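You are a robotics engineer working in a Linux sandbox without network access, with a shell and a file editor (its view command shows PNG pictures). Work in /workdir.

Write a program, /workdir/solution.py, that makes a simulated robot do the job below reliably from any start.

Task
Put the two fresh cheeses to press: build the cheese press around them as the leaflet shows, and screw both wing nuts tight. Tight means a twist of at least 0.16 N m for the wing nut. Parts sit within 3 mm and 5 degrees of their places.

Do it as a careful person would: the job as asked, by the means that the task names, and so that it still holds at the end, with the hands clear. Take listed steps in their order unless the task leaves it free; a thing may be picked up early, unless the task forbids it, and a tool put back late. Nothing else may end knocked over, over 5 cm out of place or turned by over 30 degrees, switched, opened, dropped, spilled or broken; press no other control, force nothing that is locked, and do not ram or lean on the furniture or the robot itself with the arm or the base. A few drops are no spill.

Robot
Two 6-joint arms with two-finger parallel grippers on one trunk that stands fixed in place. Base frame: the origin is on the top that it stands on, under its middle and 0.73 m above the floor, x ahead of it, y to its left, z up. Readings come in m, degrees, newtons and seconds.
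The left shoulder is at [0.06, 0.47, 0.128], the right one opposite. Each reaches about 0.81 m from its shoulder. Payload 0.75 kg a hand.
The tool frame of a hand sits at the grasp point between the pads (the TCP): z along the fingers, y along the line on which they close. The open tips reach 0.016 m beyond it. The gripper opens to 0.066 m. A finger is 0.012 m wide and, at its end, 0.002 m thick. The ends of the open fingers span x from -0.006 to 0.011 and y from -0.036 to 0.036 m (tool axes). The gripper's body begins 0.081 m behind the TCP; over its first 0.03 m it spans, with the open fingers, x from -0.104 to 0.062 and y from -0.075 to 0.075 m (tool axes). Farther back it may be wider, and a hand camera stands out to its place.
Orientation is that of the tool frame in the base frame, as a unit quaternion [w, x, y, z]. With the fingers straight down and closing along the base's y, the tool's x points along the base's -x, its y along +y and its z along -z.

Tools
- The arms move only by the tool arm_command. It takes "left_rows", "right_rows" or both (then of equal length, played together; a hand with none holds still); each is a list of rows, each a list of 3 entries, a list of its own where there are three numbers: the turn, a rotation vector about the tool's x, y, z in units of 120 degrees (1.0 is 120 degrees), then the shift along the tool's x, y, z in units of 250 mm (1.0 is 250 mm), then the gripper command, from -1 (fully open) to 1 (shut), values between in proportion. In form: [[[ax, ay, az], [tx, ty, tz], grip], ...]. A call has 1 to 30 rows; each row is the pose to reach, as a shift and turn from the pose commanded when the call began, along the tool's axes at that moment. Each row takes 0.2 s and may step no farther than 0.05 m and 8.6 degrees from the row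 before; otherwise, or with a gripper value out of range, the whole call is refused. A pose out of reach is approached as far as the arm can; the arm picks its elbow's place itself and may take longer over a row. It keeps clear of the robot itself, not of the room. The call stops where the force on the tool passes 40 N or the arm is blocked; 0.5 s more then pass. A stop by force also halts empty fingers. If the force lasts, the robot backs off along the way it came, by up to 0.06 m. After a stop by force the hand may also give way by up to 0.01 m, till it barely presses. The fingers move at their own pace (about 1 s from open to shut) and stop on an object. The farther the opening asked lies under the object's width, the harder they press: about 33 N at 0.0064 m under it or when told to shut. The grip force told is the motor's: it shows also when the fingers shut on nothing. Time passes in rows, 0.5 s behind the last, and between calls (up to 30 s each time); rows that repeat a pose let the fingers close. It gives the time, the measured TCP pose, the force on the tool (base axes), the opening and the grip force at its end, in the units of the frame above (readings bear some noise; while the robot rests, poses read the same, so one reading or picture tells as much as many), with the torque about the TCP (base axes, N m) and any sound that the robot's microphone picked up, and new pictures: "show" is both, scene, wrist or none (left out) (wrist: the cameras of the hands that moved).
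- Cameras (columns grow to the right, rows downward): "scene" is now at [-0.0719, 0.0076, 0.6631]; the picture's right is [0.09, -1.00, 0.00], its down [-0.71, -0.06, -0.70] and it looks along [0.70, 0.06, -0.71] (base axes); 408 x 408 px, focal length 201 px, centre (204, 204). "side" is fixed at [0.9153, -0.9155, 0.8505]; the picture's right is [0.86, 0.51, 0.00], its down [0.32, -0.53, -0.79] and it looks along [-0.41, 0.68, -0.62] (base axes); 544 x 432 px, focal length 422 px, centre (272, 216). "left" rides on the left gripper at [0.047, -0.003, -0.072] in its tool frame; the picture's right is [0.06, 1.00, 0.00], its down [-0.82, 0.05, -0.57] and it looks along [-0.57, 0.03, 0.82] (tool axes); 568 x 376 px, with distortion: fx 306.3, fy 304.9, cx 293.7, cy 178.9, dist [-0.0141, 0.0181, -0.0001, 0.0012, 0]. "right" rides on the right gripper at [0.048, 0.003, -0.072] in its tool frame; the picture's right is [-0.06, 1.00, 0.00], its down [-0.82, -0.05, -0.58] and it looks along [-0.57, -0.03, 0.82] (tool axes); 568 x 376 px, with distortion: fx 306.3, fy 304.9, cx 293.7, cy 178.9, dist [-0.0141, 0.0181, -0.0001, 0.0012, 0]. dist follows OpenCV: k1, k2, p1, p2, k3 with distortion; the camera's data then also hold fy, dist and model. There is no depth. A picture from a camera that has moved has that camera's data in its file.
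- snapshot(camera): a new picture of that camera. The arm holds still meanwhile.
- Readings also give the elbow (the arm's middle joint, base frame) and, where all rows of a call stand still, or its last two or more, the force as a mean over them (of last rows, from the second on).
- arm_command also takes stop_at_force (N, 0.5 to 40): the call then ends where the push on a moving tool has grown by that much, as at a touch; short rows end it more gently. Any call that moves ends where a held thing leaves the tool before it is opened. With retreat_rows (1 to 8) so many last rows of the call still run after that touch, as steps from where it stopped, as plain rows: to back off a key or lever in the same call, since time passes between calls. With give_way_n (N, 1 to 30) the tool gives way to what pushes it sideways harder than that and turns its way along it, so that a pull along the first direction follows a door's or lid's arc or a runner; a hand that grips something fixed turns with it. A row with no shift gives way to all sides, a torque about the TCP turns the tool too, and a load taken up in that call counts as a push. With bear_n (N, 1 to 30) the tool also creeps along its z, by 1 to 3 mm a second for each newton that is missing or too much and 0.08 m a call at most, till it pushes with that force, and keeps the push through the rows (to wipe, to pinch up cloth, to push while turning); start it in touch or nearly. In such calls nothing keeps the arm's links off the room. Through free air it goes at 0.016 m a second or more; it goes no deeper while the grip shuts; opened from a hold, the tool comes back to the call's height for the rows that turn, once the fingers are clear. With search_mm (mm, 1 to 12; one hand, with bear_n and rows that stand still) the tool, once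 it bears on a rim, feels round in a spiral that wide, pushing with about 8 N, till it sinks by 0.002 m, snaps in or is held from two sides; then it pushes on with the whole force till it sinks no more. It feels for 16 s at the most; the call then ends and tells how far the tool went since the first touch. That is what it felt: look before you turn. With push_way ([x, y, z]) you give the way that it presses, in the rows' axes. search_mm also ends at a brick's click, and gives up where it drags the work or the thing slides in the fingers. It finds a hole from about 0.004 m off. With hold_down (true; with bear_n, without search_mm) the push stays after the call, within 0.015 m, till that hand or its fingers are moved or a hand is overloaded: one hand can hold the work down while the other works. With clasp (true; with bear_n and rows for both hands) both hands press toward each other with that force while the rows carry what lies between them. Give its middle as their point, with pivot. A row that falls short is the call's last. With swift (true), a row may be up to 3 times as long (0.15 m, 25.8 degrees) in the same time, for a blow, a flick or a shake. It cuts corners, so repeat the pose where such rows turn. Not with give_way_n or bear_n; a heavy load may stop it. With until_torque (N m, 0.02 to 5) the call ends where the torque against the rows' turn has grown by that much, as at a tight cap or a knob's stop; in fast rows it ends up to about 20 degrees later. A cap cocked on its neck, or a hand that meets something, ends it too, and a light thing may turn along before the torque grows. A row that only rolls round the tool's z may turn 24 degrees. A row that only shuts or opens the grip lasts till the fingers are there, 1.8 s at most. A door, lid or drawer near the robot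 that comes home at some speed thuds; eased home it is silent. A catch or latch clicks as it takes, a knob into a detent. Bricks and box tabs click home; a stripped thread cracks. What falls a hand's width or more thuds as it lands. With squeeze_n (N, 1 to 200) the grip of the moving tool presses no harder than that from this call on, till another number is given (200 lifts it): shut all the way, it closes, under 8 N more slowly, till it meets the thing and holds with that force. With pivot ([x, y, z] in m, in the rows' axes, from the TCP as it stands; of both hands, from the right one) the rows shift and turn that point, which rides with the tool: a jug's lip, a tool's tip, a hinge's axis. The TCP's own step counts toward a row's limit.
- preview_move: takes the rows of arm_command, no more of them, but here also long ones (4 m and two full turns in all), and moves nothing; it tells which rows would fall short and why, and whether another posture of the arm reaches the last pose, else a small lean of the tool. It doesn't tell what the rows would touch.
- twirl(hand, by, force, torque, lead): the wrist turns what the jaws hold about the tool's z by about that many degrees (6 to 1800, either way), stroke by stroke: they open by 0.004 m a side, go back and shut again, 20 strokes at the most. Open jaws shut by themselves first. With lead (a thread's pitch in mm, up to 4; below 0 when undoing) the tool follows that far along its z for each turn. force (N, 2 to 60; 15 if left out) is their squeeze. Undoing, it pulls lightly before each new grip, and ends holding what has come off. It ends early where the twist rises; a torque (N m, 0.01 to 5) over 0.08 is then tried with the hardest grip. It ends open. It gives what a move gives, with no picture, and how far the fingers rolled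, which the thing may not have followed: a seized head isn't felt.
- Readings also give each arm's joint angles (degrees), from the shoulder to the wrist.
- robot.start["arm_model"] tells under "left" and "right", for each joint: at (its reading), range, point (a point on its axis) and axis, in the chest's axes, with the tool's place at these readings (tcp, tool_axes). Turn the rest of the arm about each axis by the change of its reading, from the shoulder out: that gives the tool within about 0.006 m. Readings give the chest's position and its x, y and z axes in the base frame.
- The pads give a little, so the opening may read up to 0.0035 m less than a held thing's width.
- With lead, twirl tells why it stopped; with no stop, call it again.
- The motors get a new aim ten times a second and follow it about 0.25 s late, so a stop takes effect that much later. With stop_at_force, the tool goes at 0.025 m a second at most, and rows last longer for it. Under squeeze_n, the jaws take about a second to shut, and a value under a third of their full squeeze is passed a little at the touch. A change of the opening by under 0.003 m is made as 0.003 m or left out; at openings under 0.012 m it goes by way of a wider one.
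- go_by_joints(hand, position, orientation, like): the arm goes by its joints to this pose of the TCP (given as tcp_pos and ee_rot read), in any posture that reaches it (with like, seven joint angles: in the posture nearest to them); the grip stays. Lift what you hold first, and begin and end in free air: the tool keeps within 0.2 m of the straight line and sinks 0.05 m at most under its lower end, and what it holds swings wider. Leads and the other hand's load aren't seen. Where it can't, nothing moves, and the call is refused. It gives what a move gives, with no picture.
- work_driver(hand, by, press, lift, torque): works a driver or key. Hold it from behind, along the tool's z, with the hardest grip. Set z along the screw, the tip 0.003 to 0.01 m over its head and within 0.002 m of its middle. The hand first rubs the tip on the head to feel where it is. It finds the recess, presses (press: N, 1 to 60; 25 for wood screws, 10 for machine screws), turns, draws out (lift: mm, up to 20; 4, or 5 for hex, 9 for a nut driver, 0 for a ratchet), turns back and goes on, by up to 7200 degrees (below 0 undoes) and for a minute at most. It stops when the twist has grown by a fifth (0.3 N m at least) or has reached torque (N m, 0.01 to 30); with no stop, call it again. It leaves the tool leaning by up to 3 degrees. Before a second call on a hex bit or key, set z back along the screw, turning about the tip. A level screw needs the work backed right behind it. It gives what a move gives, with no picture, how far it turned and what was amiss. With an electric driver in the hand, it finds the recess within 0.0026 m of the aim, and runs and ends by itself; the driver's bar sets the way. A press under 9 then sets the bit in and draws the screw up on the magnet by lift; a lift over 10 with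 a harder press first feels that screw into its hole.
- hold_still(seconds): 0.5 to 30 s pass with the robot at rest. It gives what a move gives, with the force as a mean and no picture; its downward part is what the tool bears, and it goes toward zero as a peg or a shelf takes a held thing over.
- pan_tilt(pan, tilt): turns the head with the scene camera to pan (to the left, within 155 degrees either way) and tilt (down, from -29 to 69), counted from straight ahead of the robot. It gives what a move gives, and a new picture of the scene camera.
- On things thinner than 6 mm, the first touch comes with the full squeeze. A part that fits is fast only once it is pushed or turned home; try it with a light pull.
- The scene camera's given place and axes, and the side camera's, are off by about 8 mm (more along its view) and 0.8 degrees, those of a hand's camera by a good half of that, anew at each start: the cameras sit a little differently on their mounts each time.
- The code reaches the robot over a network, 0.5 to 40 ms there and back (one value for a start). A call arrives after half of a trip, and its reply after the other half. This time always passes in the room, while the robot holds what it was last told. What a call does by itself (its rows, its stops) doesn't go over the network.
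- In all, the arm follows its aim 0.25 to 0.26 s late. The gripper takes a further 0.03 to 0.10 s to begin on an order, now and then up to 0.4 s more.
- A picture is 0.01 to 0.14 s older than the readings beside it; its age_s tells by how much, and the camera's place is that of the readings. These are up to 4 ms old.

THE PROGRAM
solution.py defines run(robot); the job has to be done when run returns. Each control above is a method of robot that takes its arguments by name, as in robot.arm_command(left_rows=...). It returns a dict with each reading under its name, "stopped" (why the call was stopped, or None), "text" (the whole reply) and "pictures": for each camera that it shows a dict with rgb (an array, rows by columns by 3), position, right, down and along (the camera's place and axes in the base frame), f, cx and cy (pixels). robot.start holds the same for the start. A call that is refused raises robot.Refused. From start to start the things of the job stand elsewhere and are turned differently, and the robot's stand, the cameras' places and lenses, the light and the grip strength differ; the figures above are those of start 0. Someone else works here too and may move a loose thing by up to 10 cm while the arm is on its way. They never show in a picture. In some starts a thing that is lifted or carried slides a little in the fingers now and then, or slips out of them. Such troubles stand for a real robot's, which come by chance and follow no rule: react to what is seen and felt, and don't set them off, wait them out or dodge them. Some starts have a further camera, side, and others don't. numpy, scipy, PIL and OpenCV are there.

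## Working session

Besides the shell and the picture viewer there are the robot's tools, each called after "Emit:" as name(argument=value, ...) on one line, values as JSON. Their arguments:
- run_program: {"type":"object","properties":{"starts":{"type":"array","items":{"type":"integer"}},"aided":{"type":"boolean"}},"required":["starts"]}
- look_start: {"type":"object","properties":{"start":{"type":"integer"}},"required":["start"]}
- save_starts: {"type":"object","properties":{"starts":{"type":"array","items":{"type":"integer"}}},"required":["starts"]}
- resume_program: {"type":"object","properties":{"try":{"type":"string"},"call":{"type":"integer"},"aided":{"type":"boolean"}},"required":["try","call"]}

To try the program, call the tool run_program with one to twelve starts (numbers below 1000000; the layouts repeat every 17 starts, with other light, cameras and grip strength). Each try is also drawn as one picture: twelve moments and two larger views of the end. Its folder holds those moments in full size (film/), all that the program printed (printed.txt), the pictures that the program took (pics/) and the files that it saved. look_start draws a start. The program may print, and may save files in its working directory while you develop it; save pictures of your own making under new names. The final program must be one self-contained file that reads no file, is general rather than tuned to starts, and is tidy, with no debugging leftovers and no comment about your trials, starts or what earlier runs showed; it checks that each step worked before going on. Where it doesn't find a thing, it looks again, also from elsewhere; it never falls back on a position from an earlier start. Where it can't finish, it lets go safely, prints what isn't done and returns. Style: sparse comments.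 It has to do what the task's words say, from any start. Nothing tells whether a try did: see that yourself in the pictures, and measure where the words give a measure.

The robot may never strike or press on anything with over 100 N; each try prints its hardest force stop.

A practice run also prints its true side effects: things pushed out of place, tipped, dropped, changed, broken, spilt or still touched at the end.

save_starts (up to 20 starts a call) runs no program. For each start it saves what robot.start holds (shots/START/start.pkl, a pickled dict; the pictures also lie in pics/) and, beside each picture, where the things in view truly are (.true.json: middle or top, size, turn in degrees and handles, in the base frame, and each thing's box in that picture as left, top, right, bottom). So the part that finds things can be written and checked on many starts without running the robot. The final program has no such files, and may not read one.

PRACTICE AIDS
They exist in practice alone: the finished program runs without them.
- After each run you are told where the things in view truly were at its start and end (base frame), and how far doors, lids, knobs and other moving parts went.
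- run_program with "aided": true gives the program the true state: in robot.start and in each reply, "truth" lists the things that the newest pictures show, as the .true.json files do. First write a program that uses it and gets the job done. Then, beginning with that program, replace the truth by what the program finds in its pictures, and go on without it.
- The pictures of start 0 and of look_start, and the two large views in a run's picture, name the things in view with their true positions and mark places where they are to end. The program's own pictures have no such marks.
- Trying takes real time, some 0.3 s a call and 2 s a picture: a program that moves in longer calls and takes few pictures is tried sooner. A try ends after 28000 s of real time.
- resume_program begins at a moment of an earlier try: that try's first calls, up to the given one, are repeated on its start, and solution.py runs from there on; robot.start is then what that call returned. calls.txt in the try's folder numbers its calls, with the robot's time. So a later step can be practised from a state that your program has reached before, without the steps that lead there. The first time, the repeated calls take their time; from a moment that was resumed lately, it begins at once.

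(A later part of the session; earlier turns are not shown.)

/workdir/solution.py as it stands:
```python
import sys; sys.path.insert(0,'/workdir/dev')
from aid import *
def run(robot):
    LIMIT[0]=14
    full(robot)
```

```bash
cd /workdir/dev; sed -n 1,760p final.py
```

```text
"""Builds the cheese press around the two cheeses and tightens its wing nuts.

Every part has a small solid model that is fitted to the edges in the hand cameras' pictures.
One Kalman filter holds the poses of the parts together with the errors of both arms and their
cameras, so each picture also calibrates the robot. Lengths are in metres, angles in degrees.
"""
from contextlib import suppress
from itertools import product
from operator import itemgetter

import cv2
import numpy as np
from scipy.linalg import block_diag
from scipy.spatial import ConvexHull
from scipy.spatial.transform import Rotation

MM = 0.001
X, Y, Z = np.eye(3)
first = itemgetter(0)


class Trouble(Exception):
    """A step did not work."""


class Stuck(Exception):
    """The job cannot be finished."""


class NoWay(Trouble):
    """No path to a posture is free."""


class Lost(Trouble):
    """A part has to be looked for anew."""

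    def __init__(self, thing, how="is not where it should be"):
        super().__init__(f"a {thing.kind.name} {how}")
        self.thing = thing


# ---------------------------------------------------------------- geometry

def unit(v):
    return v / (np.linalg.norm(v, axis=-1, keepdims=True) + 1e-12)


def norm(v):
    return float(np.linalg.norm(v))


def turn(rotation):
    return cv2.Rodrigues(np.radians(np.asarray(rotation, float)))[0]


def rotvec(R):
    return Rotation.from_matrix(R).as_rotvec(degrees=True)


def pose(p=(0, 0, 0), R=np.eye(3)):
    T = np.eye(4)
    T[:3, :3], T[:3, 3] = R, p
    return T


def flat(x, y, z=0.0, yaw=0.0):
    return pose((x, y, z), turn(Z * yaw))


def pointing(p, azimuth, lean):
    """A tool pose whose fingers point down and lean towards the azimuth."""
    return pose(p, turn(Z * azimuth) @ turn(Y * (180 - lean)))


def inv(T):
    return pose(-T[:3, :3].T @ T[:3, 3], T[:3, :3].T)


def apply(T, points):
    return np.asarray(points) @ T[:3, :3].T + T[:3, 3]


def shifted(T, shift):
    return pose(T[:3, 3] + shift, T[:3, :3])


def turned(T, rotation, about):
    R = turn(rotation)
    return pose(about + R @ (T[:3, 3] - about), R @ T[:3, :3])


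def nudged(T, step):
    """T after a step of three shifts (mm) and three turns about its own origin."""
    return pose(T[:3, 3] + step[:3] * MM, turn(step[3:]) @ T[:3, :3])


def step_to(A, B):
    return np.r_[(B[:3, 3] - A[:3, 3]) / MM, rotvec(B[:3, :3] @ A[:3, :3].T)]


def between(A, B):
    """Poses along the straight way from A to B."""
    step = step_to(A, B)
    count = int(np.abs(step).max() / 10) + 1
    return [nudged(A, step * k / count) for k in range(1, count + 1)]


def angle(a, b):
    return float(np.degrees(np.arccos(np.clip(unit(a) @ unit(b), -1, 1))))


def heading(v):
    return float(np.degrees(np.arctan2(v[1], v[0])))


def wrap(a, period=360.0):
    return (a + period / 2) % period - period / 2


def turn_onto(a, b):
    return unit(np.cross(a, b)) * angle(a, b)


# ---------------------------------------------------------------- shapes

def ring(r, z, x=0.0, y=0.0, n=32):
    a = np.arange(n) * 2 * np.pi / n
    r = r * (1 + 1 / np.cos(np.pi / n)) / 2
    return np.c_[x + r * np.cos(a), y + r * np.sin(a), np.full(n, z)] * MM


def lathe(*profile, x=0.0, y=0.0):
    return np.vstack([ring(r, z, x, y) for r, z in profile])


def drum(r, z0, z1, x=0.0, y=0.0):
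    return lathe((r, z0), (r, z1), x=x, y=y)


def slab(length, width, z0, z1, corner=0.0):
    dx, dy = length / 2 - corner, width / 2 - corner
    return np.vstack([ring(corner, z, sx * dx, sy * dy, 20)
                      for z in (z0, z1) for sx in (-1, 1) for sy in (-1, 1)])


def mirrored(points, axis):
    return points * (1 - 2 * axis)


class Hull:
    def __init__(self, points):
        hull = ConvexHull(points)
        self.corners = points[hull.vertices]
        self.planes = np.unique(hull.equations.round(6), axis=0)
        face = np.repeat(np.arange(len(hull.simplices)), 3)
        k = np.tile(np.arange(3), len(hull.simplices))
        other = hull.neighbors[face, k]
        n1, n2 = hull.equations[face, :3], hull.equations[other, :3]
        bend = (n1 * n2).sum(1)
        keep = (face < other) & (bend < 0.9999)
        self.a = points[hull.simplices[face, (k + 1) % 3]][keep]
        self.b = points[hull.simplices[face, (k + 2) % 3]][keep]
        self.n1, self.n2, self.sharp = n1[keep], n2[keep], bend[keep] < 0.5
        self.centre = (points.min(0) + points.max(0)) / 2
        self.radius = np.linalg.norm(points - self.centre, axis=1).max()

    def span(self, eye, rays, grow):
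        """The stretch of each ray (0 at the eye, 1 at its end) that lies inside."""
        height = self.planes[:, :3] @ eye + self.planes[:, 3] - grow
        rate = rays @ self.planes[:, :3].T
        t = -height / np.where(np.abs(rate) < 1e-12, 1e-12, rate)
        return np.where(rate < 0, t, 0).max(1), np.where(rate >= 0, t, 1).min(1).clip(max=1)

    def depth(self, points):
        return (points @ self.planes[:, :3].T + self.planes[:, 3]).max(-1)


class Solid(Hull):
    """A convex body of one material, less its convex hollows."""

    def __init__(self, skin, points, *hollows):
        super().__init__(points)
        self.skin, self.hollows = skin, [Hull(h) for h in hollows]
        self.walls = [h.planes[np.abs(h.planes[:, None] - self.planes).max(2).min(1) > 1e-5]
                      for h in self.hollows]

    def distance(self, points):
        return np.max([self.depth(points)] + [-(points @ w[:, :3].T + w[:, 3]).max(-1)
                                              for w in self.walls], axis=0)

    def entry(self, eye, rays):
        """Where along each ray it first meets the body; 1 if it misses."""
        t0, t1 = self.span(eye, rays, 0)
        for hollow in self.hollows:
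            h0, h1 = hollow.span(eye, rays, 0.01 * MM)
            t0 = np.where((h0 <= t0) & (h1 > t0), h1, t0)
        return np.where(t0 < t1, t0, 1)

    def hides(self, eye, points):
        rays = points - eye
        length, centre = np.linalg.norm(rays, axis=1), self.centre - eye
        hidden = centre @ centre - (rays @ centre / length) ** 2 < self.radius ** 2
        near = rays[hidden]
        if not len(near):
            return hidden
        t0, t1 = self.span(eye, near, -0.15 * MM)
        inside = t1 - t0
        for hollow in self.hollows:
            h0, h1 = hollow.span(eye, near, 0.15 * MM)
            inside -= np.clip(np.minimum(t1, h1) - np.maximum(t0, h0), 0, None)
        hidden[hidden] = inside * length[hidden] > 0.1 * MM
        return hidden

    def frame(self, spacing):
        """Points along the sharp edges."""
        points = np.vstack([np.linspace(a, b, int(norm(b - a) / spacing) + 2)
                            for a, b in zip(self.a[self.sharp], self.b[self.sharp])] + [self.corners])
        return points[np.unique(np.rint(points / spacing), axis=0, return_index=True)[1]]

    def outline(self, eye, spacing):
        """Points on the outline and the sharp edges: place, direction, outward side, is outline."""
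        found = []
        for hull in [self] + self.hollows:
            front1 = ((eye - hull.a) * hull.n1).sum(1) > 0
            front2 = ((eye - hull.a) * hull.n2).sum(1) > 0
            if hull is self:
                rim = front1 != front2
                use, side = rim | (hull.sharp & front1), hull.n1 + hull.n2
            else:
                use = hull.sharp & (self.depth(hull.a) > -1e-5) & (self.depth(hull.b) > -1e-5)
                side = -np.where(np.abs(hull.n1[:, 2:]) < 0.5, hull.n1, hull.n2)
                rim = ((eye - hull.a) * side).sum(1) < 0
            a, along = hull.a[use], (hull.b - hull.a)[use]
            ends = np.r_[0, np.cumsum(np.linalg.norm(along, axis=1))]
            at = np.arange(spacing / 2, ends[-1], spacing)
            i = np.searchsorted(ends, at) - 1
            t = (at - ends[i]) / (ends[i + 1] - ends[i])
            found.append((a[i] + along[i] * t[:, None], unit(along[i]), side[use][i], rim[use][i]))
        return [np.concatenate(column) for column in zip(*found)]


# ---------------------------------------------------------------- the parts (sizes in mm)

class Kind:
    """A sort of part. It looks the same after a turn by `spin` about its z (0: it is round) and,
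    if it flips, upside down. It can rest at the given tilts about its x."""

    def __init__(self, name, spin, *solids, flips=False, tilts=(0,)):
        self.name, self.spin, self.solids, self.flips, self.tilts = name, spin, solids, flips, tilts
        self.skin, self.corners = solids[0].skin, np.vstack([solid.corners for solid in solids])
        self.half = np.abs(self.corners).max(0)
        self.radius = np.linalg.norm(self.corners, axis=1).max()
        frame = np.vstack([solid.frame(max(self.radius / 12, 5 * MM)) for solid in solids])
        self.balls = np.c_[frame, np.zeros(len(frame))]

    def distance(self, points):
        return np.min([solid.distance(points) for solid in self.solids], axis=0)

    def footing(self, T):
        """The place under the part's middle, level with its lowest point."""
        return T[:3, 3] + Z * (self.corners @ T[2, :3]).min()

    def resting(self, place, tilt, yaw):
        R = turn(Z * yaw) @ turn(X * tilt)
        return pose(place - Z * (self.corners @ R[2]).min(), R)


def spun(T, step):
    return [T @ flat(0, 0, yaw=yaw) for yaw in range(0, 360, step)]


def likenesses(kind, T):
    """The poses in which a part looks just as it does at T."""
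    if not kind.spin:
        T = T @ flat(0, 0, yaw=heading(T[2, :2]))
    return [S @ pose(R=turn(X * flip)) for S in spun(T, kind.spin or 15)
            for flip in (0, 180)[:1 + kind.flips]]


def likeness(kind, A, B):
    return any(np.allclose(T, B, atol=0.01) for T in likenesses(kind, A))


def tube(skin, outer, inner, height):
    return Solid(skin, drum(outer, -height / 2, height / 2), drum(inner, -height / 2, height / 2))


def wedge(width, *profile):
    return np.array([(x, y, z) for y in (-width / 2, width / 2) for x, z in profile]) * MM

ROD_X, ROD_TOP, DISC_X = 102, 160.5, 39.5
FULL_OPENING, PAD = 0.066, np.array([3, 0, 16.6]) * MM
WING = np.array([(x, y, z) for y in (-1.95, 1.95) for x, z in (
    (7, -8), (12.5, -7), (20, 2), (20, 6), (18, 9), (15, 10.5), (10.5, 8.5), (7, 0))]) * MM
FINGER = np.array([(-1.8, 0.15, 16.6), (8.2, 0.15, 16.6), (-1.8, 1.5, 16.6), (8.2, 1.5, 16.6),
                   (-18.1, 4.55, -30), (23, 4.55, -30), (-12, 20.8, -30), (18, 20.8, -30)]) * MM
KNUCKLE = np.vstack([FINGER[4:], MM * np.array([(x, y, z) for y, z, xs in (
    (6, -50, (-26, 31)), (23, -42, (-22, 27)), (24, -54, (-24, 31)), (6, -78, (-22, 27)),
    (26, -78, (-22, 27))) for x in xs])])

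TRAY = Kind("tray", 180, Solid("dark wood", slab(240, 300, -5, 5, 12)))
BASE = Kind("press base", 180,
            Solid("wood", slab(250, 120, 0, 22), slab(172, 92, 18, 22)),
            *[Solid("steel", drum(r, 22, top, x)) for x in (-ROD_X, ROD_X)
              for r, top in ((3.9, ROD_TOP), (9, 24))])
PAN = Kind("whey pan", 180,
           Solid("steel", slab(170, 90, -9, 9, 10), slab(164, 84, -7, 9, 7)),
           *[Solid(skin, drum(r, -7, -1, x)) for x in (-DISC_X, DISC_X)
             for skin, r in (("steel", 25), ("groove", 21), ("groove", 14))])
HOOP = Kind("hoop", 0, tube("blue", 30, 27.2, 48), flips=True, tilts=(0, 90))
CHEESE = Kind("cheese", 0, Solid("cream", lathe((25.4, -15), (25.4, 12.3), (22.7, 15))), tilts=(0, 90))
SQUEEZED_CHEESE = Kind("cheese", 0, Solid("cream", CHEESE.corners * [1, 0.975, 1]))
FOLLOWER = Kind("follower", 0, Solid("wood", drum(26, -18, -9)), Solid("wood", drum(9, -9, 18)),
                tilts=(0, 122, 180))
BAR = Kind("bar", 180, Solid("wood", slab(240, 30, -9, 9, 6),
                             *[drum(4.5, -9, 9, x) for x in (-ROD_X, ROD_X)]), flips=True, tilts=(0, 90))
SPRING = Kind("spring", 0, tube("red", 9.7, 6.2, 30), flips=True, tilts=(0, 90))
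COLLAR = Kind("collar", 0, tube("brass", 12, 4.3, 10), flips=True, tilts=(0, 90))
NUT = Kind("wing nut", 180, Solid("steel", drum(8, -10.5, 0), drum(4.25, -10.5, 0)),
           Solid("steel", WING), Solid("steel", mirrored(WING, X)), tilts=(0, 90, 180))
PEGS = Kind("pegs", 360, *[Solid("wood", drum(3.5, 5, 13, x, y))
                           for x in (-92, -40, 12) for y in (-120, -68)])
LEAFLET = Kind("leaflet", 360, Solid("steel", wedge(420, (96.5, 0), (96.5, 3), (-53, 265), (-57, 265), (-96.5, 0))))
LEAFLET_FACE = Kind("leaflet's face", 360, Solid("steel", wedge(420, (96.5, 3), (-53, 265), (-55, 264), (94.5, 2))))
UNSEEN = Kind("unseen", 360, Solid("", wedge(720, (350, 0), (130, 270), (75, 270), (75, 0))),
              Solid("", slab(900, 1200, 0, 170) + X * 0.635))
JAW = Kind("jaw", 360, Solid("black", FINGER), Solid("black", KNUCKLE))
PALM = Kind("palm", 360, *[Solid("black", wedge(width, *profile)) for width, profile in (
    (151, ((-20, -70), (20, -70), (20, -98), (-20, -98))),
    (50, ((20, -98), (20, -140), (-80, -142), (-118, -118), (-105, -92))),
    (22, ((20, -80), (20, -95), (50, -90), (63, -80), (50, -66))))])


# ---------------------------------------------------------------- arms

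SHOULDERS = {"left": np.array([0.06, 0.47, 0.128]), "right": np.array([0.06, -0.47, 0.128])}
JOINT_SIGNS = {"left": np.array([-1, 1, 1, -1, 1, -1]), "right": np.ones(6)}
JOINT_LOW = np.array([-100, -95, 28, -160, 12, -165])
JOINT_HIGH = np.array([100, 66, 160, 160, 121, 165])
JOINT_RESERVE = np.array([0, 1, 2, 12, 3, 7])  # beyond the limits that plans keep to
UPPER_ARM, FOREARM, HAND = np.array([0.05955, 0, 0.3]), 0.3, 0.1997
POST_RADIUS = 0.105  # the robot keeps a hand this far from its shoulder's axis
JOINT_STEP = np.array([0.04, 0.06, 0.08, 0.1, 0.1, 0.15])
# Errors of an arm: its stand (6), its joints after the first (5) and its camera's mount (6).
ARM_DOUBT = np.r_[5, 5, 3, 0.4, 0.4, 0.7, 0.5, 0.5, 2, 2, 2, 5, 3, 8, 0.5, 0.5, 0.5]
ARM_DRIFT = np.r_[[0.2] * 3, [0.01] * 3, [0.02] * 2, [0.06] * 3, [0] * 6]


def balls(radius, xs, ys, zs):
    return np.array([(x, y, z, radius) for x, y, z in product(xs, ys, zs)]) * MM

FINGER_BALLS = np.vstack([balls(r, (3 - x, 3, 3 + x), [y], [z]) for r, x, y, z in (
    (1, 4.5, 1, 15.6), (1.8, 5.5, 2.4, 10), (3, 6.5, 4.2, 3), (4.6, 8.5, 6.6, -7), (6.6, 10.5, 9.8, -19),
    (9, 14, 14, -35), (12, 17, 16, -54))])
PALM_BALLS = np.pad(np.vstack([solid.frame(9 * MM) for solid in PALM.solids]), ((0, 0), (0, 1)))
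HAND_BALLS = np.vstack([balls(25, [0], (-20, 20), (-45, -5)), balls(28, [0], (-58, -20, 20, 58), [-84]),
                        balls(36, (-88, -45, -5), [0], [-116]), balls(18, [48], [0], [-80])])
# From the hand over the wrist to the elbow.
LIMB_RADII = np.array([36, 36, 42, 42, 44, 44, 44, 40, 36, 36, 36, 36, 38, 40, 40]) * MM
UPPER_ARM_BALLS = np.vstack([balls(30, [0.185 * z - 25], (-32, -11, 11, 32), [z]) for z in range(140, 301, 20)]
                            + [balls(32, [60], (-25, 25), [300])])


def moved_balls(T, these):
    return np.c_[apply(T, these[:, :3]), these[:, 3]]


def jaw_poses(tool, opening):
< truncated lines 369-471 >
...eserve=0):
        q = self.postures(T, reserve)
        return None if np.isnan(q).any() else q

    def reach(self, T, reserve=0):
        """The posture for a tool pose, with the tool leant outwards if it has to be."""
        axis = unit(np.cross(T[:3, 3] - self.shoulder, Z))
        for lean in np.arange(0, 8, 0.25) ** 2:
            q = self.solve(turned(T, axis * lean, T[:3, 3]), reserve)
            if q is not None:
                return q
        raise Trouble("a place is out of reach")

    def along(self, tools):
        """The postures that take the tool from where it is through these poses."""
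        path = [self.reach(T, JOINT_RESERVE) for T in tools]
        if np.abs(np.diff([self.q] + path, axis=0)).max() > 120:
            raise Trouble("a wrist has come to its limit")
        return path

    def facing(self, point, azimuth, pitch, distance):
        """The tool pose whose camera looks at a point; a pitch of 0 is straight down."""
        T = pointing(point, azimuth, pitch - angle(self.mount[:3, 2], Z))
        return shifted(T, point - apply(T @ self.mount, Z * distance))

    def jaws(self, q):
        return [(JAW, T) for T in jaw_poses(self.pose(q), self.width - 1.5 * MM)]

    def limb(self, q):
        """Balls that cover the arm behind the hand."""
        q = q + np.r_[0, self.errors[6:11]]
        elbow, wrist, tool = links(q)
        centres = np.vstack([apply(tool, np.outer([-0.145, -0.172], Z)), np.linspace(wrist, elbow, 13)])
        upper = moved_balls(pose(R=turn(Z * q[0]) @ turn(Y * q[1])), UPPER_ARM_BALLS)
        return moved_balls(self.stand(), np.vstack([np.c_[centres, LIMB_RADII], upper]))

    def aims(self, path, rest):
        """The commands that lead the joints through the postures of a path.

        A joint that has to move is aimed past its dead band; one at rest is aimed at its middle.
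        """
        aims, last, self.way = [], self.q, np.zeros(6)
        for q in path:
            moves = np.abs(q - last) > JOINT_STEP
            self.way = np.where(moves, np.sign(q - last), self.way)
            last = np.where(moves, q, last)
            middle = q - sag(q) - self.lag[:, 0]
            aims.append(middle + self.way * self.lag[:, 1])
        return aims + aims[-1:] + [middle] * int(rest)

    def rows(self, aims):
        """The rows for these aims; an aim that is too far for one row is followed late."""
        origin, rows = inv(links(self.aim)[2]), [np.zeros(6)]
        for aim in aims:
            for share in np.arange(1, 0, -0.05):
                q = self.aim + share * (aim - self.aim)
                row = step_to(np.eye(4), origin @ links(q)[2])
                step = np.abs(row - rows[-1])
                if norm(step[:3]) < 49 and norm(step[3:]) < (8.5 if step[:5].max() > 1e-6 else 23.5):
                    break
            self.aim, rows = q, rows + [row]
        grip = float(np.clip(1 - 2 * self.opening / FULL_OPENING, -1, 1))
        return [[(row[3:] / 120).tolist(), (row[:3] / 250).tolist(), grip] for row in rows[1:]]

    def learn_lag(self, before, goal):
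        """Learns from where a move through free air has left the joints."""
        travel = min(norm(self.q - before), 30)
        self.lag_cov = self.lag_cov + np.diag([5e-5 + 1e-4 * travel, 1e-5 * travel])
        for j in np.flatnonzero(self.way):
            h = np.array([1, -self.way[j]])
            spread = self.lag_cov[j] @ h
            gain = spread / (h @ spread + 0.13 ** 2)
            self.lag[j] += gain * np.clip(self.q[j] - goal[j], -0.4, 0.4)
            self.lag_cov[j] -= np.outer(gain, spread)


# ---------------------------------------------------------------- pictures

# The table's colour under white light; the ranges of hue, saturation and brightness (the table's is 1).
TABLE_GREEN = np.float32([0.858, 1, 0.831])
SKINS = {"dark wood": ((12, 35), (0.2, 0.85), (0.2, 0.9)), "wood": ((24, 68), (0.14, 0.75), (0.82, 9)),
         "cream": ((25, 80), (-1, 0.33), (1.02, 9)), "steel": ((-999, 999), (-1, 0.115), (0.6, 9)),
         "blue": ((185, 230), (0.22, 2), (0.2, 9)), "red": ((-15, 13), (0.5, 2), (0.05, 9)),
         "brass": ((31, 66), (0.2, 2), (0.35, 9)), "table": ((80, 135), (0.1, 0.35), (0.5, 1.3))}
PALE = ("wood", "cream", "steel", "brass")
SUBLEVELS = np.float32(64)  # gradients are stored as whole numbers of this many to a grey level


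def within(values, limits, soft):
    return np.clip(np.minimum(values - limits[0], limits[1] - values) / soft + 0.5, 0, 1)


def sample(image, pixels):
    found = cv2.remap(image, pixels.astype(np.float32).reshape(len(pixels), -1, 2), None,
                      cv2.INTER_LINEAR)
    return found.reshape(pixels.shape[:-1] + image.shape[2:])


def packed(shares):
    return np.rint(255 * shares).astype(np.uint8)


class Sight:
    """What the camera of an arm can see from a posture."""

    def __init__(self, arm, q, other):
        self.arm, self.q, self.lens = arm, q, arm.lens
        self.hands = arm.jaws(q) + other.jaws(other.q) + [(PALM, other.pose())]
        self.limb = other.limb(other.q)
        self.taken_from = self.camera()

    def camera(self):
        return self.arm.camera(self.q)

    def pixels(self, points):
        return self.lens.project(apply(inv(self.camera()), points))

    def sees(self, points, scenery=()):
        camera = self.camera()
        local = apply(inv(camera), points)
        pixels = self.lens.project(local)
        seen = (local[:, 2] > 0.02) & (pixels > 3).all(1) & (pixels < self.lens.size - 4).all(1)
        limb = apply(inv(self.taken_from), self.limb[:, :3])
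        ahead = unit(local) @ limb.T
        seen &= ~((ahead > 0) & (ahead < np.linalg.norm(local, axis=1, keepdims=True))
                  & ((limb ** 2).sum(1) - ahead ** 2 < self.limb[:, 3] ** 2)).any(1)
        drift = camera @ inv(self.taken_from)
        things = [(kind, drift @ T) for kind, T in self.hands] + list(scenery)
        rays = unit(points[seen] - camera[:3, 3])
        for kind, T in things:
            centre = T[:3, 3] - camera[:3, 3]
            if (centre @ centre - (rays @ centre) ** 2).min(initial=np.inf) < kind.radius ** 2:
                eye, moved = apply(inv(T), camera[:3, 3]), apply(inv(T), points)
                for solid in kind.solids:
                    seen[seen] = ~solid.hides(eye, moved[seen])
        return seen


class View(Sight):
    """A picture from a hand's camera."""

    def __init__(self, picture, arm, other):
        super().__init__(arm, arm.q, other)
        self.rgb, self.spread_edges, self.skins, self.missing = picture["rgb"], {}, {}, []
        image = self.image()
        self.gy, self.gx = np.rint(np.gradient(SUBLEVELS * image, axis=(0, 1))).astype(np.int16)
        colours = image[::4, ::4].reshape(-1, 3)
        red, green, blue = colours.T
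        table = (green > np.max([red, blue, 0.56 * (red + blue)], axis=0)) & (green > 70)
        if table.mean() > 0.04:
            arm.table_colour = np.median(colours[table], axis=0)
        self.white = arm.table_colour / TABLE_GREEN

    def image(self):
        return cv2.GaussianBlur(self.rgb.astype(np.float32), (0, 0), 0.7)

    def skin_map(self, skin, blur):
        """How much each pixel looks like a material, up to 255."""
        if (skin, blur) not in self.skins:
            if blur:
                found = cv2.GaussianBlur(self.skin_map(skin, 0), (0, 0), blur * 0.7)
            else:
                hues, saturations, brightnesses = SKINS[skin]
                image = self.image()
                colours, burnt = image / self.white, image > 249
                colours = np.where(burnt, colours.max(2, keepdims=True), colours)
                hue, saturation, _ = cv2.split(cv2.cvtColor(colours, cv2.COLOR_RGB2HSV))
                middle = sum(hues) / 2
                found = packed(within(wrap(hue - middle) + middle, hues, 2 + 1 / (saturation + 0.001))
                               * np.maximum(within(saturation, saturations, 0.05),
                                            within(saturation + 0.06 * burnt[..., 0], saturations, 0.05))
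                               * within(colours[..., 1], brightnesses, 0.15))
            self.skins[skin, blur] = found
        return self.skins[skin, blur]

    def shades(self, skin, points):
        pixels = np.rint(self.pixels(points)).astype(int).clip(0, self.lens.size - 1)
        return self.skin_map(skin, 0)[pixels[:, 1], pixels[:, 0]] / 255

    def edge_map(self, blur):
        """How near each pixel is to an edge, up to 255, for eight directions of the edge's normal."""
        if blur not in self.spread_edges:
            if blur:
                disc = cv2.getStructuringElement(cv2.MORPH_ELLIPSE, (2 * blur - 1,) * 2)
                maps = [cv2.GaussianBlur(cv2.dilate(m, disc), (0, 0), blur)
                        for m in self.edge_map(0)]
            else:
                gx, gy = self.gx / SUBLEVELS, self.gy / SUBLEVELS
                xx, xy, yy = [np.einsum("ijk,ijk->ij", a, b) for a, b in ((gx, gx), (gx, gy), (gy, gy))]
                turns = np.arange(8, dtype=np.float32) * np.float32(np.pi / 8)
                across = np.sqrt(np.abs([xx * c * c + 2 * xy * c * s + yy * s * s
                                         for c, s in zip(np.cos(turns), np.sin(turns))]))
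                maps = np.maximum(across - np.roll(across, 4, axis=0) - 2, 0)
                maps = packed(maps / (maps + 6))
            self.spread_edges[blur] = np.array(maps)
        return self.spread_edges[blur]

    def nearest_edges(self, pixels, normals, reach):
        """Offset and strength of the likeliest edge along each normal."""
        steps = np.arange(-reach - 1, reach + 1.1, 0.5)
        line = pixels[:, None] + steps[:, None] * normals[:, None]
        gx, gy = sample(self.gx, line) / SUBLEVELS, sample(self.gy, line) / SUBLEVELS
        nx, ny = normals.T[:, :, None, None]
        across = np.linalg.norm(gx * nx + gy * ny, axis=2)
        clean = np.maximum(across - np.linalg.norm(gx * ny - gy * nx, axis=2), 0)[:, 2:-2]
        peak = (across[:, 2:-2] >= across[:, 3:-1]) & (across[:, 2:-2] >= across[:, 1:-3])
        merit = peak * np.sqrt(clean) * np.exp(-(steps[2:-2] / reach) ** 2)
        i, best = np.arange(len(pixels)), merit.argmax(1)
        a, b, c = across[i, best], across[i, best + 2], across[i, best + 4]
        offset = steps[best + 2] + np.clip((a - c) / np.minimum(2 * (a - 2 * b + c), -1e-3), -0.5, 0.5)
        return offset, clean[i, best] * peak[i, best]


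class Trace:
    """The edges of a part that a view should show, and how they move when the part does."""

    def __init__(self, view, kind, T, scenery):
        camera = view.camera()
        eye = apply(inv(T), camera[:3, 3])
        spacing = max(3 * norm(eye) / view.lens.focal[0], kind.radius / 45)
        outlines = [solid.outline(eye, spacing) for solid in kind.solids]
        points, along, side, rim = [np.concatenate(column) for column in zip(*outlines)]
        tinted = np.concatenate([o[3] & (solid.skin == kind.skin) for o, solid in zip(outlines, kind.solids)])
        seen = view.sees(apply(T, points), [(kind, T)] + scenery)
        self.view, self.share = view, (seen & rim).sum() / max(rim.sum(), 1)
        self.points, self.along, self.side, self.rim = points[seen], along[seen], side[seen], rim[seen]
        self.weight, self.tinted, self.skin = np.where(self.rim, 1, 0.4), tinted[seen], kind.skin
        local = apply(inv(camera) @ T, self.points)
        self.pixels = view.lens.project(local)
        x, y, z = local.T
        flow = np.array([[1 / z, 0 * z, -x / z ** 2], [0 * z, 1 / z, -y / z ** 2]]).transpose(2, 0, 1)
        flow = view.lens.focal[:, None] * flow @ camera[:3, :3].T
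        tangent, outward = [np.einsum("nij,nj->ni", flow, v @ T[:3, :3].T)
                            for v in (self.along, self.side)]
        normals = unit(tangent[:, ::-1] * [1, -1])
        self.normals = normals * np.where((normals * outward).sum(1, keepdims=True) < 0, -1, 1)
        blind = kind is SQUEEZED_CHEESE and angle(eye, Z) < 25  # its bare top doesn't show its tilt
        levers = self.points * Z if blind else self.points
        turning = np.radians(np.cross((levers @ T[:3, :3].T)[:, None], flow))
        if not kind.spin:
            turning -= (turning @ T[:3, 2])[..., None] * T[:3, 2]
        self.flow = np.concatenate([flow * MM, turning], axis=2)
        self.some = slice(None, None, len(self.points) // 120 + 1)

    def blur(self, doubt):
        """The doubt of the edges' places, in pixels."""
        return np.sqrt(np.einsum("nij,jk,nik->n", self.flow, doubt, self.flow).mean())

    def moved(self, steps, out=0):
        """Rows and columns of some of the points after each step, `out` pixels outside the edges."""
        pixels = (self.pixels + out * self.normals)[self.some, :, None] + self.flow[self.some] @ steps.T
        return tuple(np.rint(pixels[:, k]).astype(int).clip(0, self.view.lens.size[k] - 1) for k in (1, 0))

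    def merits(self, steps, blur):
        """How well the edges lie on edges of the picture after each of these steps."""
        way = np.rint(np.arctan2(*self.normals[self.some].T[::-1]) * 8 / np.pi).astype(int) % 8
        weight = self.weight[self.some]
        return weight @ self.view.edge_map(blur)[(way[:, None], *self.moved(steps))] / (255 * weight.sum())

    def contrasts(self, steps, blur):
        """How much more the picture has the part's colour inside its outline than outside."""
        skin, weight = self.view.skin_map(self.skin, blur), self.tinted[self.some] / 255
        inside, outside = [weight @ skin[self.moved(steps, side * (1 + blur))] for side in (-1, 1)]
        return (inside - outside) / (255 * weight.sum() + 1)


def traces_of(views, kind, T, scenery):
    return [t for t in (Trace(view, kind, T, scenery) for view in views) if len(t.points) >= 15]


def hunt(views, kind, T, doubt, scenery):
    """Searches the range of a doubtful pose for the place where the model's edges fit best."""
    draws = np.random.default_rng(0)
    root, best = np.linalg.cholesky(doubt + np.eye(6) * 1e-6), np.zeros((1, 6))
    for scale in (1.3, 0.7, 0.4, 0.22, 0.12):
        traces = traces_of(views, kind, nudged(T, root @ best[0]), scenery)
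        spread = scale * max([t.blur(doubt) for t in traces], default=0)
        if spread < 0.8:
            break
        tries = np.vstack([best, np.repeat(best, 900 // len(best), 0) + scale * draws.normal(size=(900, 6))])
        steps, blur = (tries - best[0]) @ root.T, 1 if spread < 5 else 2 if spread < 12 else 4
        merit = np.mean([t.merits(steps, blur) + 0.3 * t.contrasts(steps, blur) for t in traces], axis=0)
        best = tries[np.argsort(0.005 * (tries ** 2).sum(1) - merit)[:12]]
    return nudged(T, root @ best[0])


class Fit:
    """The pose near T, within its doubt, at which a model best fits the edges in some views."""

    def __init__(self, views, kind, T, doubt, scenery):
```

```bash
cd /workdir/dev; cp final.py final_063.py; cp final.py ../solution.py; grep -n "note(\|open(\|pickle\|truth\|import " ../solution.py
```

```text
7:from contextlib import suppress
8:from itertools import product
9:from operator import itemgetter
11:import cv2
12:import numpy as np
13:from scipy.linalg import block_diag
14:from scipy.spatial import ConvexHull
15:from scipy.spatial.transform import Rotation
```

Emit:
run_program(starts=[176,177,178,179,180,181,182,183,184])

```text
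start 176: the program ran to its end; ended at 1623 s after 732 calls; force stops 0; side effects: none; picture: runs/063_start176/film.png
truly, at the start (base frame, m): cheese press base middle [0.451, 0.059, 0.08], turned 99.0 degrees; whey pan middle [0.45, -0.35, 0.019], turned 53.0 degrees; press bar middle [0.525, -0.17, 0.019], turned -180.0 degrees; cheese hoop middle [0.681, 0.281, 0.034], turned -40.0 degrees; fresh cheese middle [0.517, 0.265, 0.025], turned -107.0 degrees; cheese follower middle [0.419, 0.286, 0.028], turned -156.0 degrees; press spring middle [0.584, -0.383, 0.015], turned -51.0 degrees; spring collar middle [0.667, -0.305, 0.015], turned 170.0 degrees; cheese hoop middle [0.516, 0.468, 0.034], turned 132.0 degrees; fresh cheese middle [0.462, 0.382, 0.025], turned -86.0 degrees; cheese follower middle [0.373, 0.407, 0.025], turned -104.0 degrees; press spring middle [0.657, -0.348, 0.025], turned -36.0 degrees; spring collar middle [0.569, -0.279, 0.015], turned -21.0 degrees; wing nut middle [0.645, -0.238, 0.021], turned 90.0 degrees; wing nut middle [0.473, -0.112, 0.008], turned -145.0 degrees; leaflet middle [0.203, -0.022, 0.133], turned 91.0 degrees
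truly, at the end (base frame, m): cheese press base middle [0.388, 0.032, 0.08], turned 88.0 degrees; whey pan middle [0.388, 0.032, 0.027], turned 88.0 degrees; press bar middle [0.387, 0.032, 0.101], turned -92.0 degrees; cheese hoop middle [0.386, -0.008, 0.046], turned -80.0 degrees; fresh cheese middle [0.385, -0.009, 0.041], turned -161.0 degrees; cheese follower middle [0.387, -0.008, 0.074], turned 172.0 degrees; press spring middle [0.383, -0.068, 0.125], turned -65.0 degrees; spring collar middle [0.384, -0.07, 0.145], turned -167.0 degrees; cheese hoop middle [0.39, 0.071, 0.046], turned -72.0 degrees; fresh cheese middle [0.39, 0.069, 0.041], turned -1.0 degrees; cheese follower middle [0.391, 0.071, 0.074], turned -2.0 degrees; press spring middle [0.392, 0.135, 0.125], turned 40.0 degrees; spring collar middle [0.391, 0.134, 0.145], turned 54.0 degrees; wing nut middle [0.391, 0.134, 0.162], turned 118.0 degrees; wing nut middle [0.384, -0.07, 0.162], turned 42.0 degrees; cheese hoop board middle [0.535, 0.355, 0.005], turned 90.0 degrees
The press is built and both wing nuts are tight.

start 177: the program ran to its end; ended at 2315 s after 747 calls; force stops 0; side effects: none; picture: runs/063_start177/film.png
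truly, at the start (base frame, m): cheese press base middle [0.429, 0.048, 0.08], turned 91.0 degrees; whey pan middle [0.47, -0.295, 0.019], turned -180.0 degrees; press bar middle [0.525, -0.17, 0.019], turned -180.0 degrees; cheese hoop middle [0.606, 0.275, 0.034], turned -162.0 degrees; fresh cheese middle [0.496, 0.247, 0.025], turned 63.0 degrees; cheese follower middle [0.42, 0.264, 0.028], turned 94.0 degrees; press spring middle [0.665, -0.367, 0.025], turned -144.0 degrees; spring collar middle [0.645, -0.29, 0.015], turned 90.0 degrees; cheese hoop middle [0.664, 0.468, 0.03], turned -175.0 degrees; fresh cheese middle [0.504, 0.424, 0.025], turned -20.0 degrees; cheese follower middle [0.369, 0.406, 0.028], turned -17.0 degrees; press spring middle [0.542, -0.4, 0.009], turned 178.0 degrees; spring collar middle [0.593, -0.29, 0.015], turned 90.0 degrees; wing nut middle [0.472, -0.375, 0.009], turned -156.0 degrees; wing nut middle [0.593, -0.238, 0.021], turned 90.0 degrees; leaflet middle [0.208, 0.105, 0.133], turned 81.0 degrees
truly, at the end (base frame, m): cheese press base middle [0.399, 0.033, 0.08], turned 83.0 degrees; whey pan middle [0.399, 0.033, 0.027], turned -96.0 degrees; press bar middle [0.398, 0.034, 0.101], turned -97.0 degrees; cheese hoop middle [0.395, -0.008, 0.046], turned 152.0 degrees; fresh cheese middle [0.395, -0.007, 0.041], turned -21.0 degrees; cheese follower middle [0.394, -0.008, 0.074], turned 87.0 degrees; press spring middle [0.386, -0.067, 0.125], turned -112.0 degrees; spring collar middle [0.387, -0.069, 0.145], turned 120.0 degrees; cheese hoop middle [0.404, 0.072, 0.046], turned -129.0 degrees; fresh cheese middle [0.405, 0.071, 0.041], turned -130.0 degrees; cheese follower middle [0.404, 0.071, 0.074],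 turned 18.0 degrees; press spring middle [0.409, 0.135, 0.125], turned 143.0 degrees; spring collar middle [0.411, 0.135, 0.145], turned 62.0 degrees; wing nut middle [0.411, 0.134, 0.162], turned 89.0 degrees; wing nut middle [0.388, 0.104, 0.04], turned -152.0 degrees; cheese hoop board middle [0.512, 0.351, 0.005], turned 94.0 degrees
Stopped: a wing nut is nowhere to be seen. Not done: place a wing nut

start 178: the program ran to its end; ended at 1641 s after 734 calls; force stops 0; side effects: none; picture: runs/063_start178/film.png
truly, at the start (base frame, m): cheese press base middle [0.453, 0.059, 0.08], turned 118.0 degrees; whey pan middle [0.47, -0.295, 0.019], turned -180.0 degrees; press bar middle [0.48, -0.158, 0.019], turned -4.0 degrees; cheese hoop middle [0.619, 0.276, 0.034], turned 125.0 degrees; fresh cheese middle [0.478, 0.331, 0.025], turned 74.0 degrees; cheese follower middle [0.483, 0.253, 0.028], turned 88.0 degrees; press spring middle [0.631, -0.384, 0.015], turned -94.0 degrees; spring collar middle [0.468, -0.369, 0.015], turned 55.0 degrees; cheese hoop middle [0.67, 0.41, 0.031], turned -91.0 degrees; fresh cheese middle [0.525, 0.42, 0.025], turned -172.0 degrees; cheese follower middle [0.423, 0.467, 0.028], turned -72.0 degrees; press spring middle [0.637, -0.205, 0.025], turned 166.0 degrees; spring collar middle [0.623, -0.289, 0.015], turned -171.0 degrees; wing nut middle [0.536, -0.384, 0.008], turned -71.0 degrees; wing nut middle [0.488, -0.214, 0.018], turned 16.0 degrees; leaflet middle [0.207, -0.081, 0.133], turned 87.0 degrees
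truly, at the end (base frame, m): cheese press base middle [0.403, 0.02, 0.08], turned 87.0 degrees; whey pan middle [0.404, 0.02, 0.027], turned -93.0 degrees; press bar middle [0.403, 0.02, 0.101], turned 87.0 degrees; cheese hoop middle [0.402, -0.019, 0.046], turned 20.0 degrees; fresh cheese middle [0.401, -0.019, 0.041], turned 123.0 degrees; cheese follower middle [0.403, -0.019, 0.074], turned 23.0 degrees; press spring middle [0.4, -0.081, 0.125], turned -61.0 degrees; spring collar middle [0.399, -0.082, 0.145], turned 51.0 degrees; cheese hoop middle [0.406, 0.059, 0.046], turned -61.0 degrees; fresh cheese middle [0.406, 0.059, 0.041], turned -135.0 degrees; cheese follower middle [0.406, 0.06, 0.074], turned -17.0 degrees; press spring middle [0.408, 0.122, 0.125], turned -130.0 degrees; spring collar middle [0.408, 0.121, 0.145], turned -145.0 degrees; wing nut middle [0.399, -0.082, 0.162], turned 156.0 degrees; wing nut middle [0.408, 0.122, 0.162], turned -161.0 degrees; cheese hoop board middle [0.503, 0.355, 0.005], turned 88.0 degrees
The press is built and both wing nuts are tight.

start 179: the program ran to its end; ended at 1781 s after 804 calls; force stops 0; side effects: none; picture: runs/063_start179/film.png
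truly, at the start (base frame, m): cheese press base middle [0.467, 0.076, 0.08], turned 79.0 degrees; whey pan middle [0.434, -0.349, 0.019], turned -90.0 degrees; press bar middle [0.53, -0.174, 0.019], turned -177.0 degrees; cheese hoop middle [0.54, 0.493, 0.03], turned -67.0 degrees; fresh cheese middle [0.499, 0.276, 0.025], turned -114.0 degrees; cheese follower middle [0.418, 0.346, 0.028], turned 31.0 degrees; press spring middle [0.64, -0.38, 0.015], turned -15.0 degrees; spring collar middle [0.655, -0.289, 0.015], turned 93.0 degrees; cheese hoop middle [0.654, 0.431, 0.034], turned 52.0 degrees; fresh cheese middle [0.669, 0.328, 0.025], turned 79.0 degrees; cheese follower middle [0.423, 0.453, 0.028], turned 136.0 degrees; press spring middle [0.596, -0.306, 0.025], turned -166.0 degrees; spring collar middle [0.517, -0.371, 0.015], turned -91.0 degrees; wing nut middle [0.613, -0.221, 0.018], turned 8.0 degrees; wing nut middle [0.459, -0.123, 0.008], turned -120.0 degrees; cheese hoop board middle [0.524, 0.354, 0.005], turned 90.0 degrees
truly, at the end (base frame, m): cheese press base middle [0.431, 0.015, 0.08], turned 89.0 degrees; whey pan middle [0.431, 0.015, 0.027], turned -91.0 degrees; press bar middle [0.431, 0.015, 0.101], turned -90.0 degrees; cheese hoop middle [0.433, 0.055, 0.046], turned -135.0 degrees; fresh cheese middle [0.431, -0.025, 0.041], turned -140.0 degrees; cheese follower middle [0.432, -0.025, 0.074], turned 67.0 degrees; press spring middle [0.432, -0.088, 0.125], turned 11.0 degrees; spring collar middle [0.431, 0.116, 0.145], turned 122.0 degrees; cheese hoop middle [0.432, -0.025, 0.046], turned 53.0 degrees; fresh cheese middle [0.434, 0.054, 0.041], turned 32.0 degrees; cheese follower middle [0.434, 0.054, 0.074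], turned -160.0 degrees; press spring middle [0.433, 0.116, 0.125], turned -149.0 degrees; spring collar middle [0.43, -0.087, 0.145], turned -4.0 degrees; wing nut middle [0.432, 0.117, 0.162], turned 103.0 degrees; wing nut middle [0.43, -0.087, 0.162], turned 173.0 degrees; cheese hoop board middle [0.524, 0.354, 0.005], turned 90.0 degrees
The press is built and both wing nuts are tight.

start 180: the program ran to its end; ended at 1697 s after 725 calls; force stops 0; side effects: none; picture: runs/063_start180/film.png
truly, at the start (base frame, m): cheese press base middle [0.49, -0.049, 0.08], turned -24.0 degrees; whey pan middle [0.381, -0.398, 0.019], turned 95.0 degrees; press bar middle [0.509, -0.275, 0.019], turned -177.0 degrees; cheese hoop middle [0.616, 0.389, 0.03], turned -2.0 degrees; fresh cheese middle [0.428, 0.114, 0.021], turned -122.0 degrees; cheese follower middle [0.51, 0.23, 0.028], turned 150.0 degrees; press spring middle [0.657, -0.459, 0.025], turned 91.0 degrees; spring collar middle [0.614, -0.477, 0.011], turned -126.0 degrees; cheese hoop middle [0.663, 0.21, 0.034], turned -55.0 degrees; fresh cheese middle [0.357, 0.329, 0.02], turned -99.0 degrees; cheese follower middle [0.483, 0.364, 0.028], turned 19.0 degrees; press spring middle [0.548, -0.47, 0.025], turned 86.0 degrees; spring collar middle [0.583, -0.417, 0.015], turned -67.0 degrees; wing nut middle [0.632, -0.337, 0.021], turned 93.0 degrees; wing nut middle [0.58, -0.339, 0.021], turned 93.0 degrees; cheese hoop board middle [0.527, 0.25, 0.005], turned 89.0 degrees
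truly, at the end (base frame, m): cheese press base middle [0.376, -0.05, 0.08], turned -94.0 degrees; whey pan middle [0.375, -0.05, 0.027], turned -94.0 degrees; press bar middle [0.375, -0.05, 0.101], turned -94.0 degrees; cheese hoop middle [0.378, -0.01, 0.046], turned -23.0 degrees; fresh cheese middle [0.371, -0.09, 0.041], turned -82.0 degrees; cheese follower middle [0.373, -0.091, 0.074], turned 41.0 degrees; press spring middle [0.368, -0.151, 0.125], turned 84.0 degrees; spring collar middle [0.368, -0.151, 0.145], turned -113.0 degrees; cheese hoop middle [0.373, -0.09, 0.046], turned -100.0 degrees; fresh cheese middle [0.378, -0.01, 0.041], turned -6.0 degrees; cheese follower middle [0.377, -0.009, 0.074], turned -174.0 degrees; press spring middle [0.384, 0.051, 0.125], turned -172.0 degrees; spring collar middle [0.383, 0.052, 0.145], turned -109.0 degrees; wing nut middle [0.368, -0.151, 0.162], turned 96.0 degrees; wing nut middle [0.383, 0.052, 0.162], turned 138.0 degrees; press bar board middle [0.512, -0.354, 0.009], turned 93.0 degrees
The press is built and both wing nuts are tight.

start 181: the program ran to its end; ended at 1587 s after 685 calls; force stops 0; side effects: none; picture: runs/063_start181/film.png
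truly, at the start (base frame, m): cheese press base middle [0.494, -0.031, 0.08], turned 174.0 degrees; whey pan middle [0.47, -0.395, 0.019], turned 180.0 degrees; press bar middle [0.521, -0.238, 0.019], turned -17.0 degrees; cheese hoop middle [0.646, 0.196, 0.034], turned 128.0 degrees; fresh cheese middle [0.516, 0.207, 0.025], turned 136.0 degrees; cheese follower middle [0.44, 0.153, 0.028], turned 167.0 degrees; press spring middle [0.639, -0.314, 0.025], turned -145.0 degrees; spring collar middle [0.616, -0.484, 0.005], turned -43.0 degrees; cheese hoop middle [0.626, 0.35, 0.034], turned -5.0 degrees; fresh cheese middle [0.4, 0.35, 0.025], turned -180.0 degrees; cheese follower middle [0.356, 0.272, 0.024], turned -1.0 degrees; press spring middle [0.465, -0.495, 0.009], turned 0.0 degrees; spring collar middle [0.39, -0.316, 0.015], turned 119.0 degrees; wing nut middle [0.626, -0.397, 0.018], turned 135.0 degrees; wing nut middle [0.593, -0.338, 0.021], turned 90.0 degrees; leaflet middle [0.179, -0.071, 0.133], turned 90.0 degrees
truly, at the end (base frame, m): cheese press base middle [0.367, -0.036, 0.08], turned 88.0 degrees; whey pan middle [0.367, -0.037, 0.027], turned 88.0 degrees; press bar middle [0.367, -0.035, 0.101], turned 88.0 degrees; cheese hoop middle [0.366, -0.077, 0.046], turned 124.0 degrees; fresh cheese middle [0.367, -0.077, 0.041], turned 45.0 degrees; cheese follower middle [0.365, -0.078, 0.074], turned 101.0 degrees; press spring middle [0.371, 0.068, 0.125], turned -90.0 degrees; spring collar middle [0.363, -0.137, 0.145], turned 40.0 degrees; cheese hoop middle [0.368, 0.002, 0.046], turned -2.0 degrees; fresh cheese middle [0.368, 0.001, 0.041], turned -44.0 degrees; cheese follower middle [0.369, 0.001, 0.074], turned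 172.0 degrees; press spring middle [0.363, -0.139, 0.125], turned -91.0 degrees; spring collar middle [0.37, 0.067, 0.145], turned 54.0 degrees; wing nut middle [0.364, -0.138, 0.162], turned -9.0 degrees; wing nut middle [0.371, 0.066, 0.162], turned 137.0 degrees; press bar board middle [0.525, -0.35, 0.009], turned 90.0 degrees
The press is built and both wing nuts are tight.

start 182: the program ran to its end; ended at 1792 s after 765 calls; force stops 0; side effects: none; picture: runs/063_start182/film.png
truly, at the start (base frame, m): cheese press base middle [0.434, 0.032, 0.08], turned -149.0 degrees; whey pan middle [0.352, -0.407, 0.019], turned -91.0 degrees; press bar middle [0.444, -0.232, 0.019], turned 1.0 degrees; cheese hoop middle [0.573, 0.25, 0.034], turned 90.0 degrees; fresh cheese middle [0.468, 0.212, 0.025], turned -51.0 degrees; cheese follower middle [0.371, 0.22, 0.028], turned -13.0 degrees; press spring middle [0.537, -0.409, 0.025], turned -94.0 degrees; spring collar middle [0.596, -0.339, 0.015], turned 96.0 degrees; cheese hoop middle [0.609, 0.346, 0.034], turned -136.0 degrees; fresh cheese middle [0.304, 0.381, 0.02], turned -8.0 degrees; cheese follower middle [0.411, 0.379, 0.028], turned 175.0 degrees; press spring middle [0.473, -0.427, 0.025], turned 99.0 degrees; spring collar middle [0.589, -0.404, 0.015], turned -175.0 degrees; wing nut middle [0.605, -0.24, 0.018], turned 15.0 degrees; wing nut middle [0.434, -0.13, 0.008], turned -123.0 degrees; leaflet middle [0.16, -0.051, 0.133], turned 89.0 degrees
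truly, at the end (base frame, m): cheese press base middle [0.355, -0.005, 0.08], turned -94.0 degrees; whey pan middle [0.355, -0.005, 0.027], turned 86.0 degrees; press bar middle [0.355, -0.004, 0.101], turned 86.0 degrees; cheese hoop middle [0.354, -0.045, 0.046], turned 101.0 degrees; fresh cheese middle [0.354, -0.045, 0.041], turned -75.0 degrees; cheese follower middle [0.353, -0.045, 0.074], turned 92.0 degrees; press spring middle [0.347, -0.107, 0.125], turned -125.0 degrees; spring collar middle [0.361, 0.097, 0.145], turned 60.0 degrees; cheese hoop middle [0.358, 0.034, 0.046], turned -90.0 degrees; fresh cheese middle [0.358, 0.034, 0.041], turned 75.0 degrees; cheese follower middle [0.359, 0.034, 0.074], turned 157.0 degrees; press spring middle [0.36, 0.099, 0.125], turned -23.0 degrees; spring collar middle [0.349, -0.107, 0.145], turned 72.0 degrees; wing nut middle [0.348, -0.107, 0.162], turned 128.0 degrees; wing nut middle [0.361, 0.097, 0.162], turned 122.0 degrees; press bar board middle [0.472, -0.312, 0.009], turned 96.0 degrees
The press is built and both wing nuts are tight.

start 183: the program ran to its end; ended at 1598 s after 705 calls; force stops 0; side effects: none; picture: runs/063_start183/film.png
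truly, at the start (base frame, m): cheese press base middle [0.459, -0.055, 0.08], turned 92.0 degrees; whey pan middle [0.466, -0.405, 0.019], turned -180.0 degrees; press bar middle [0.441, -0.31, 0.019], turned 10.0 degrees; cheese hoop middle [0.4, 0.184, 0.034], turned 42.0 degrees; fresh cheese middle [0.498, 0.116, 0.022], turned -167.0 degrees; cheese follower middle [0.565, 0.224, 0.028], turned -175.0 degrees; press spring middle [0.623, -0.325, 0.025], turned -105.0 degrees; spring collar middle [0.602, -0.485, 0.012], turned -132.0 degrees; cheese hoop middle [0.633, 0.315, 0.034], turned 166.0 degrees; fresh cheese middle [0.532, 0.354, 0.025], turned 22.0 degrees; cheese follower middle [0.378, 0.284, 0.024], turned -57.0 degrees; press spring middle [0.419, -0.475, 0.025], turned 10.0 degrees; spring collar middle [0.615, -0.394, 0.015], turned 3.0 degrees; wing nut middle [0.659, -0.402, 0.018], turned -64.0 degrees; wing nut middle [0.42, -0.227, 0.008], turned 136.0 degrees; leaflet middle [0.212, 0.044, 0.133], turned 93.0 degrees
truly, at the end (base frame, m): cheese press base middle [0.407, -0.022, 0.08], turned 94.0 degrees; whey pan middle [0.407, -0.022, 0.027], turned 94.0 degrees; press bar middle [0.407, -0.022, 0.101], turned -86.0 degrees; cheese hoop middle [0.409, -0.062, 0.046], turned 131.0 degrees; fresh cheese middle [0.41, -0.063, 0.041], turned -138.0 degrees; cheese follower middle [0.409, -0.062, 0.074], turned -153.0 degrees; press spring middle [0.401, 0.079, 0.125], turned -6.0 degrees; spring collar middle [0.414, -0.124, 0.145], turned -64.0 degrees; cheese hoop middle [0.404, 0.018, 0.046], turned 119.0 degrees; fresh cheese middle [0.405, 0.018, 0.041], turned 27.0 degrees; cheese follower middle [0.405, 0.018, 0.074],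 turned 126.0 degrees; press spring middle [0.414, -0.125, 0.125], turned -41.0 degrees; spring collar middle [0.401, 0.079, 0.145], turned 44.0 degrees; wing nut middle [0.413, -0.124, 0.162], turned 61.0 degrees; wing nut middle [0.4, 0.08, 0.162], turned 0.0 degrees; press bar board middle [0.521, -0.36, 0.009], turned 90.0 degrees
The press is built and both wing nuts are tight.

start 184: the program ran to its end; ended at 1452 s after 640 calls; force stops 0; side effects: none; picture: runs/063_start184/film.png
truly, at the start (base frame, m): cheese press base middle [0.492, 0.06, 0.08], turned 27.0 degrees; whey pan middle [0.47, -0.295, 0.019], turned 180.0 degrees; press bar middle [0.445, -0.137, 0.019], turned 161.0 degrees; cheese hoop middle [0.62, 0.287, 0.034], turned 86.0 degrees; fresh cheese middle [0.517, 0.314, 0.025], turned -71.0 degrees; cheese follower middle [0.413, 0.332, 0.028], turned -108.0 degrees; press spring middle [0.645, -0.34, 0.025], turned 90.0 degrees; spring collar middle [0.528, -0.378, 0.011], turned -134.0 degrees; cheese hoop middle [0.679, 0.399, 0.034], turned -24.0 degrees; fresh cheese middle [0.508, 0.46, 0.025], turned -73.0 degrees; cheese follower middle [0.374, 0.425, 0.026], turned 116.0 degrees; press spring middle [0.603, -0.315, 0.025], turned -125.0 degrees; spring collar middle [0.416, -0.377, 0.011], turned 167.0 degrees; wing nut middle [0.593, -0.378, 0.009], turned -111.0 degrees; wing nut middle [0.597, -0.218, 0.018], turned -4.0 degrees; leaflet middle [0.192, 0.106, 0.133], turned 87.0 degrees
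truly, at the end (base frame, m): cheese press base middle [0.383, 0.057, 0.08], turned 79.0 degrees; whey pan middle [0.384, 0.057, 0.027], turned 79.0 degrees; press bar middle [0.383, 0.057, 0.101], turned 79.0 degrees; cheese hoop middle [0.376, 0.017, 0.046], turned 99.0 degrees; fresh cheese middle [0.377, 0.016, 0.041], turned -108.0 degrees; cheese follower middle [0.377, 0.017, 0.074], turned 50.0 degrees; press spring middle [0.365, -0.042, 0.125], turned 126.0 degrees; spring collar middle [0.364, -0.043, 0.145], turned 36.0 degrees; cheese hoop middle [0.392, 0.096, 0.046], turned -35.0 degrees; fresh cheese middle [0.393, 0.095, 0.041], turned -133.0 degrees; cheese follower middle [0.393, 0.095, 0.074], turned -149.0 degrees; press spring middle [0.403, 0.156, 0.125], turned -117.0 degrees; wing nut middle [0.363, -0.043, 0.162], turned 57.0 degrees; wing nut middle [0.402, 0.157, 0.162], turned 161.0 degrees; cheese hoop board middle [0.526, 0.344, 0.005], turned 86.0 degrees; press bar board middle [0.525, -0.25, 0.009], turned 90.0 degrees
The press is built and both wing nuts are tight.
```

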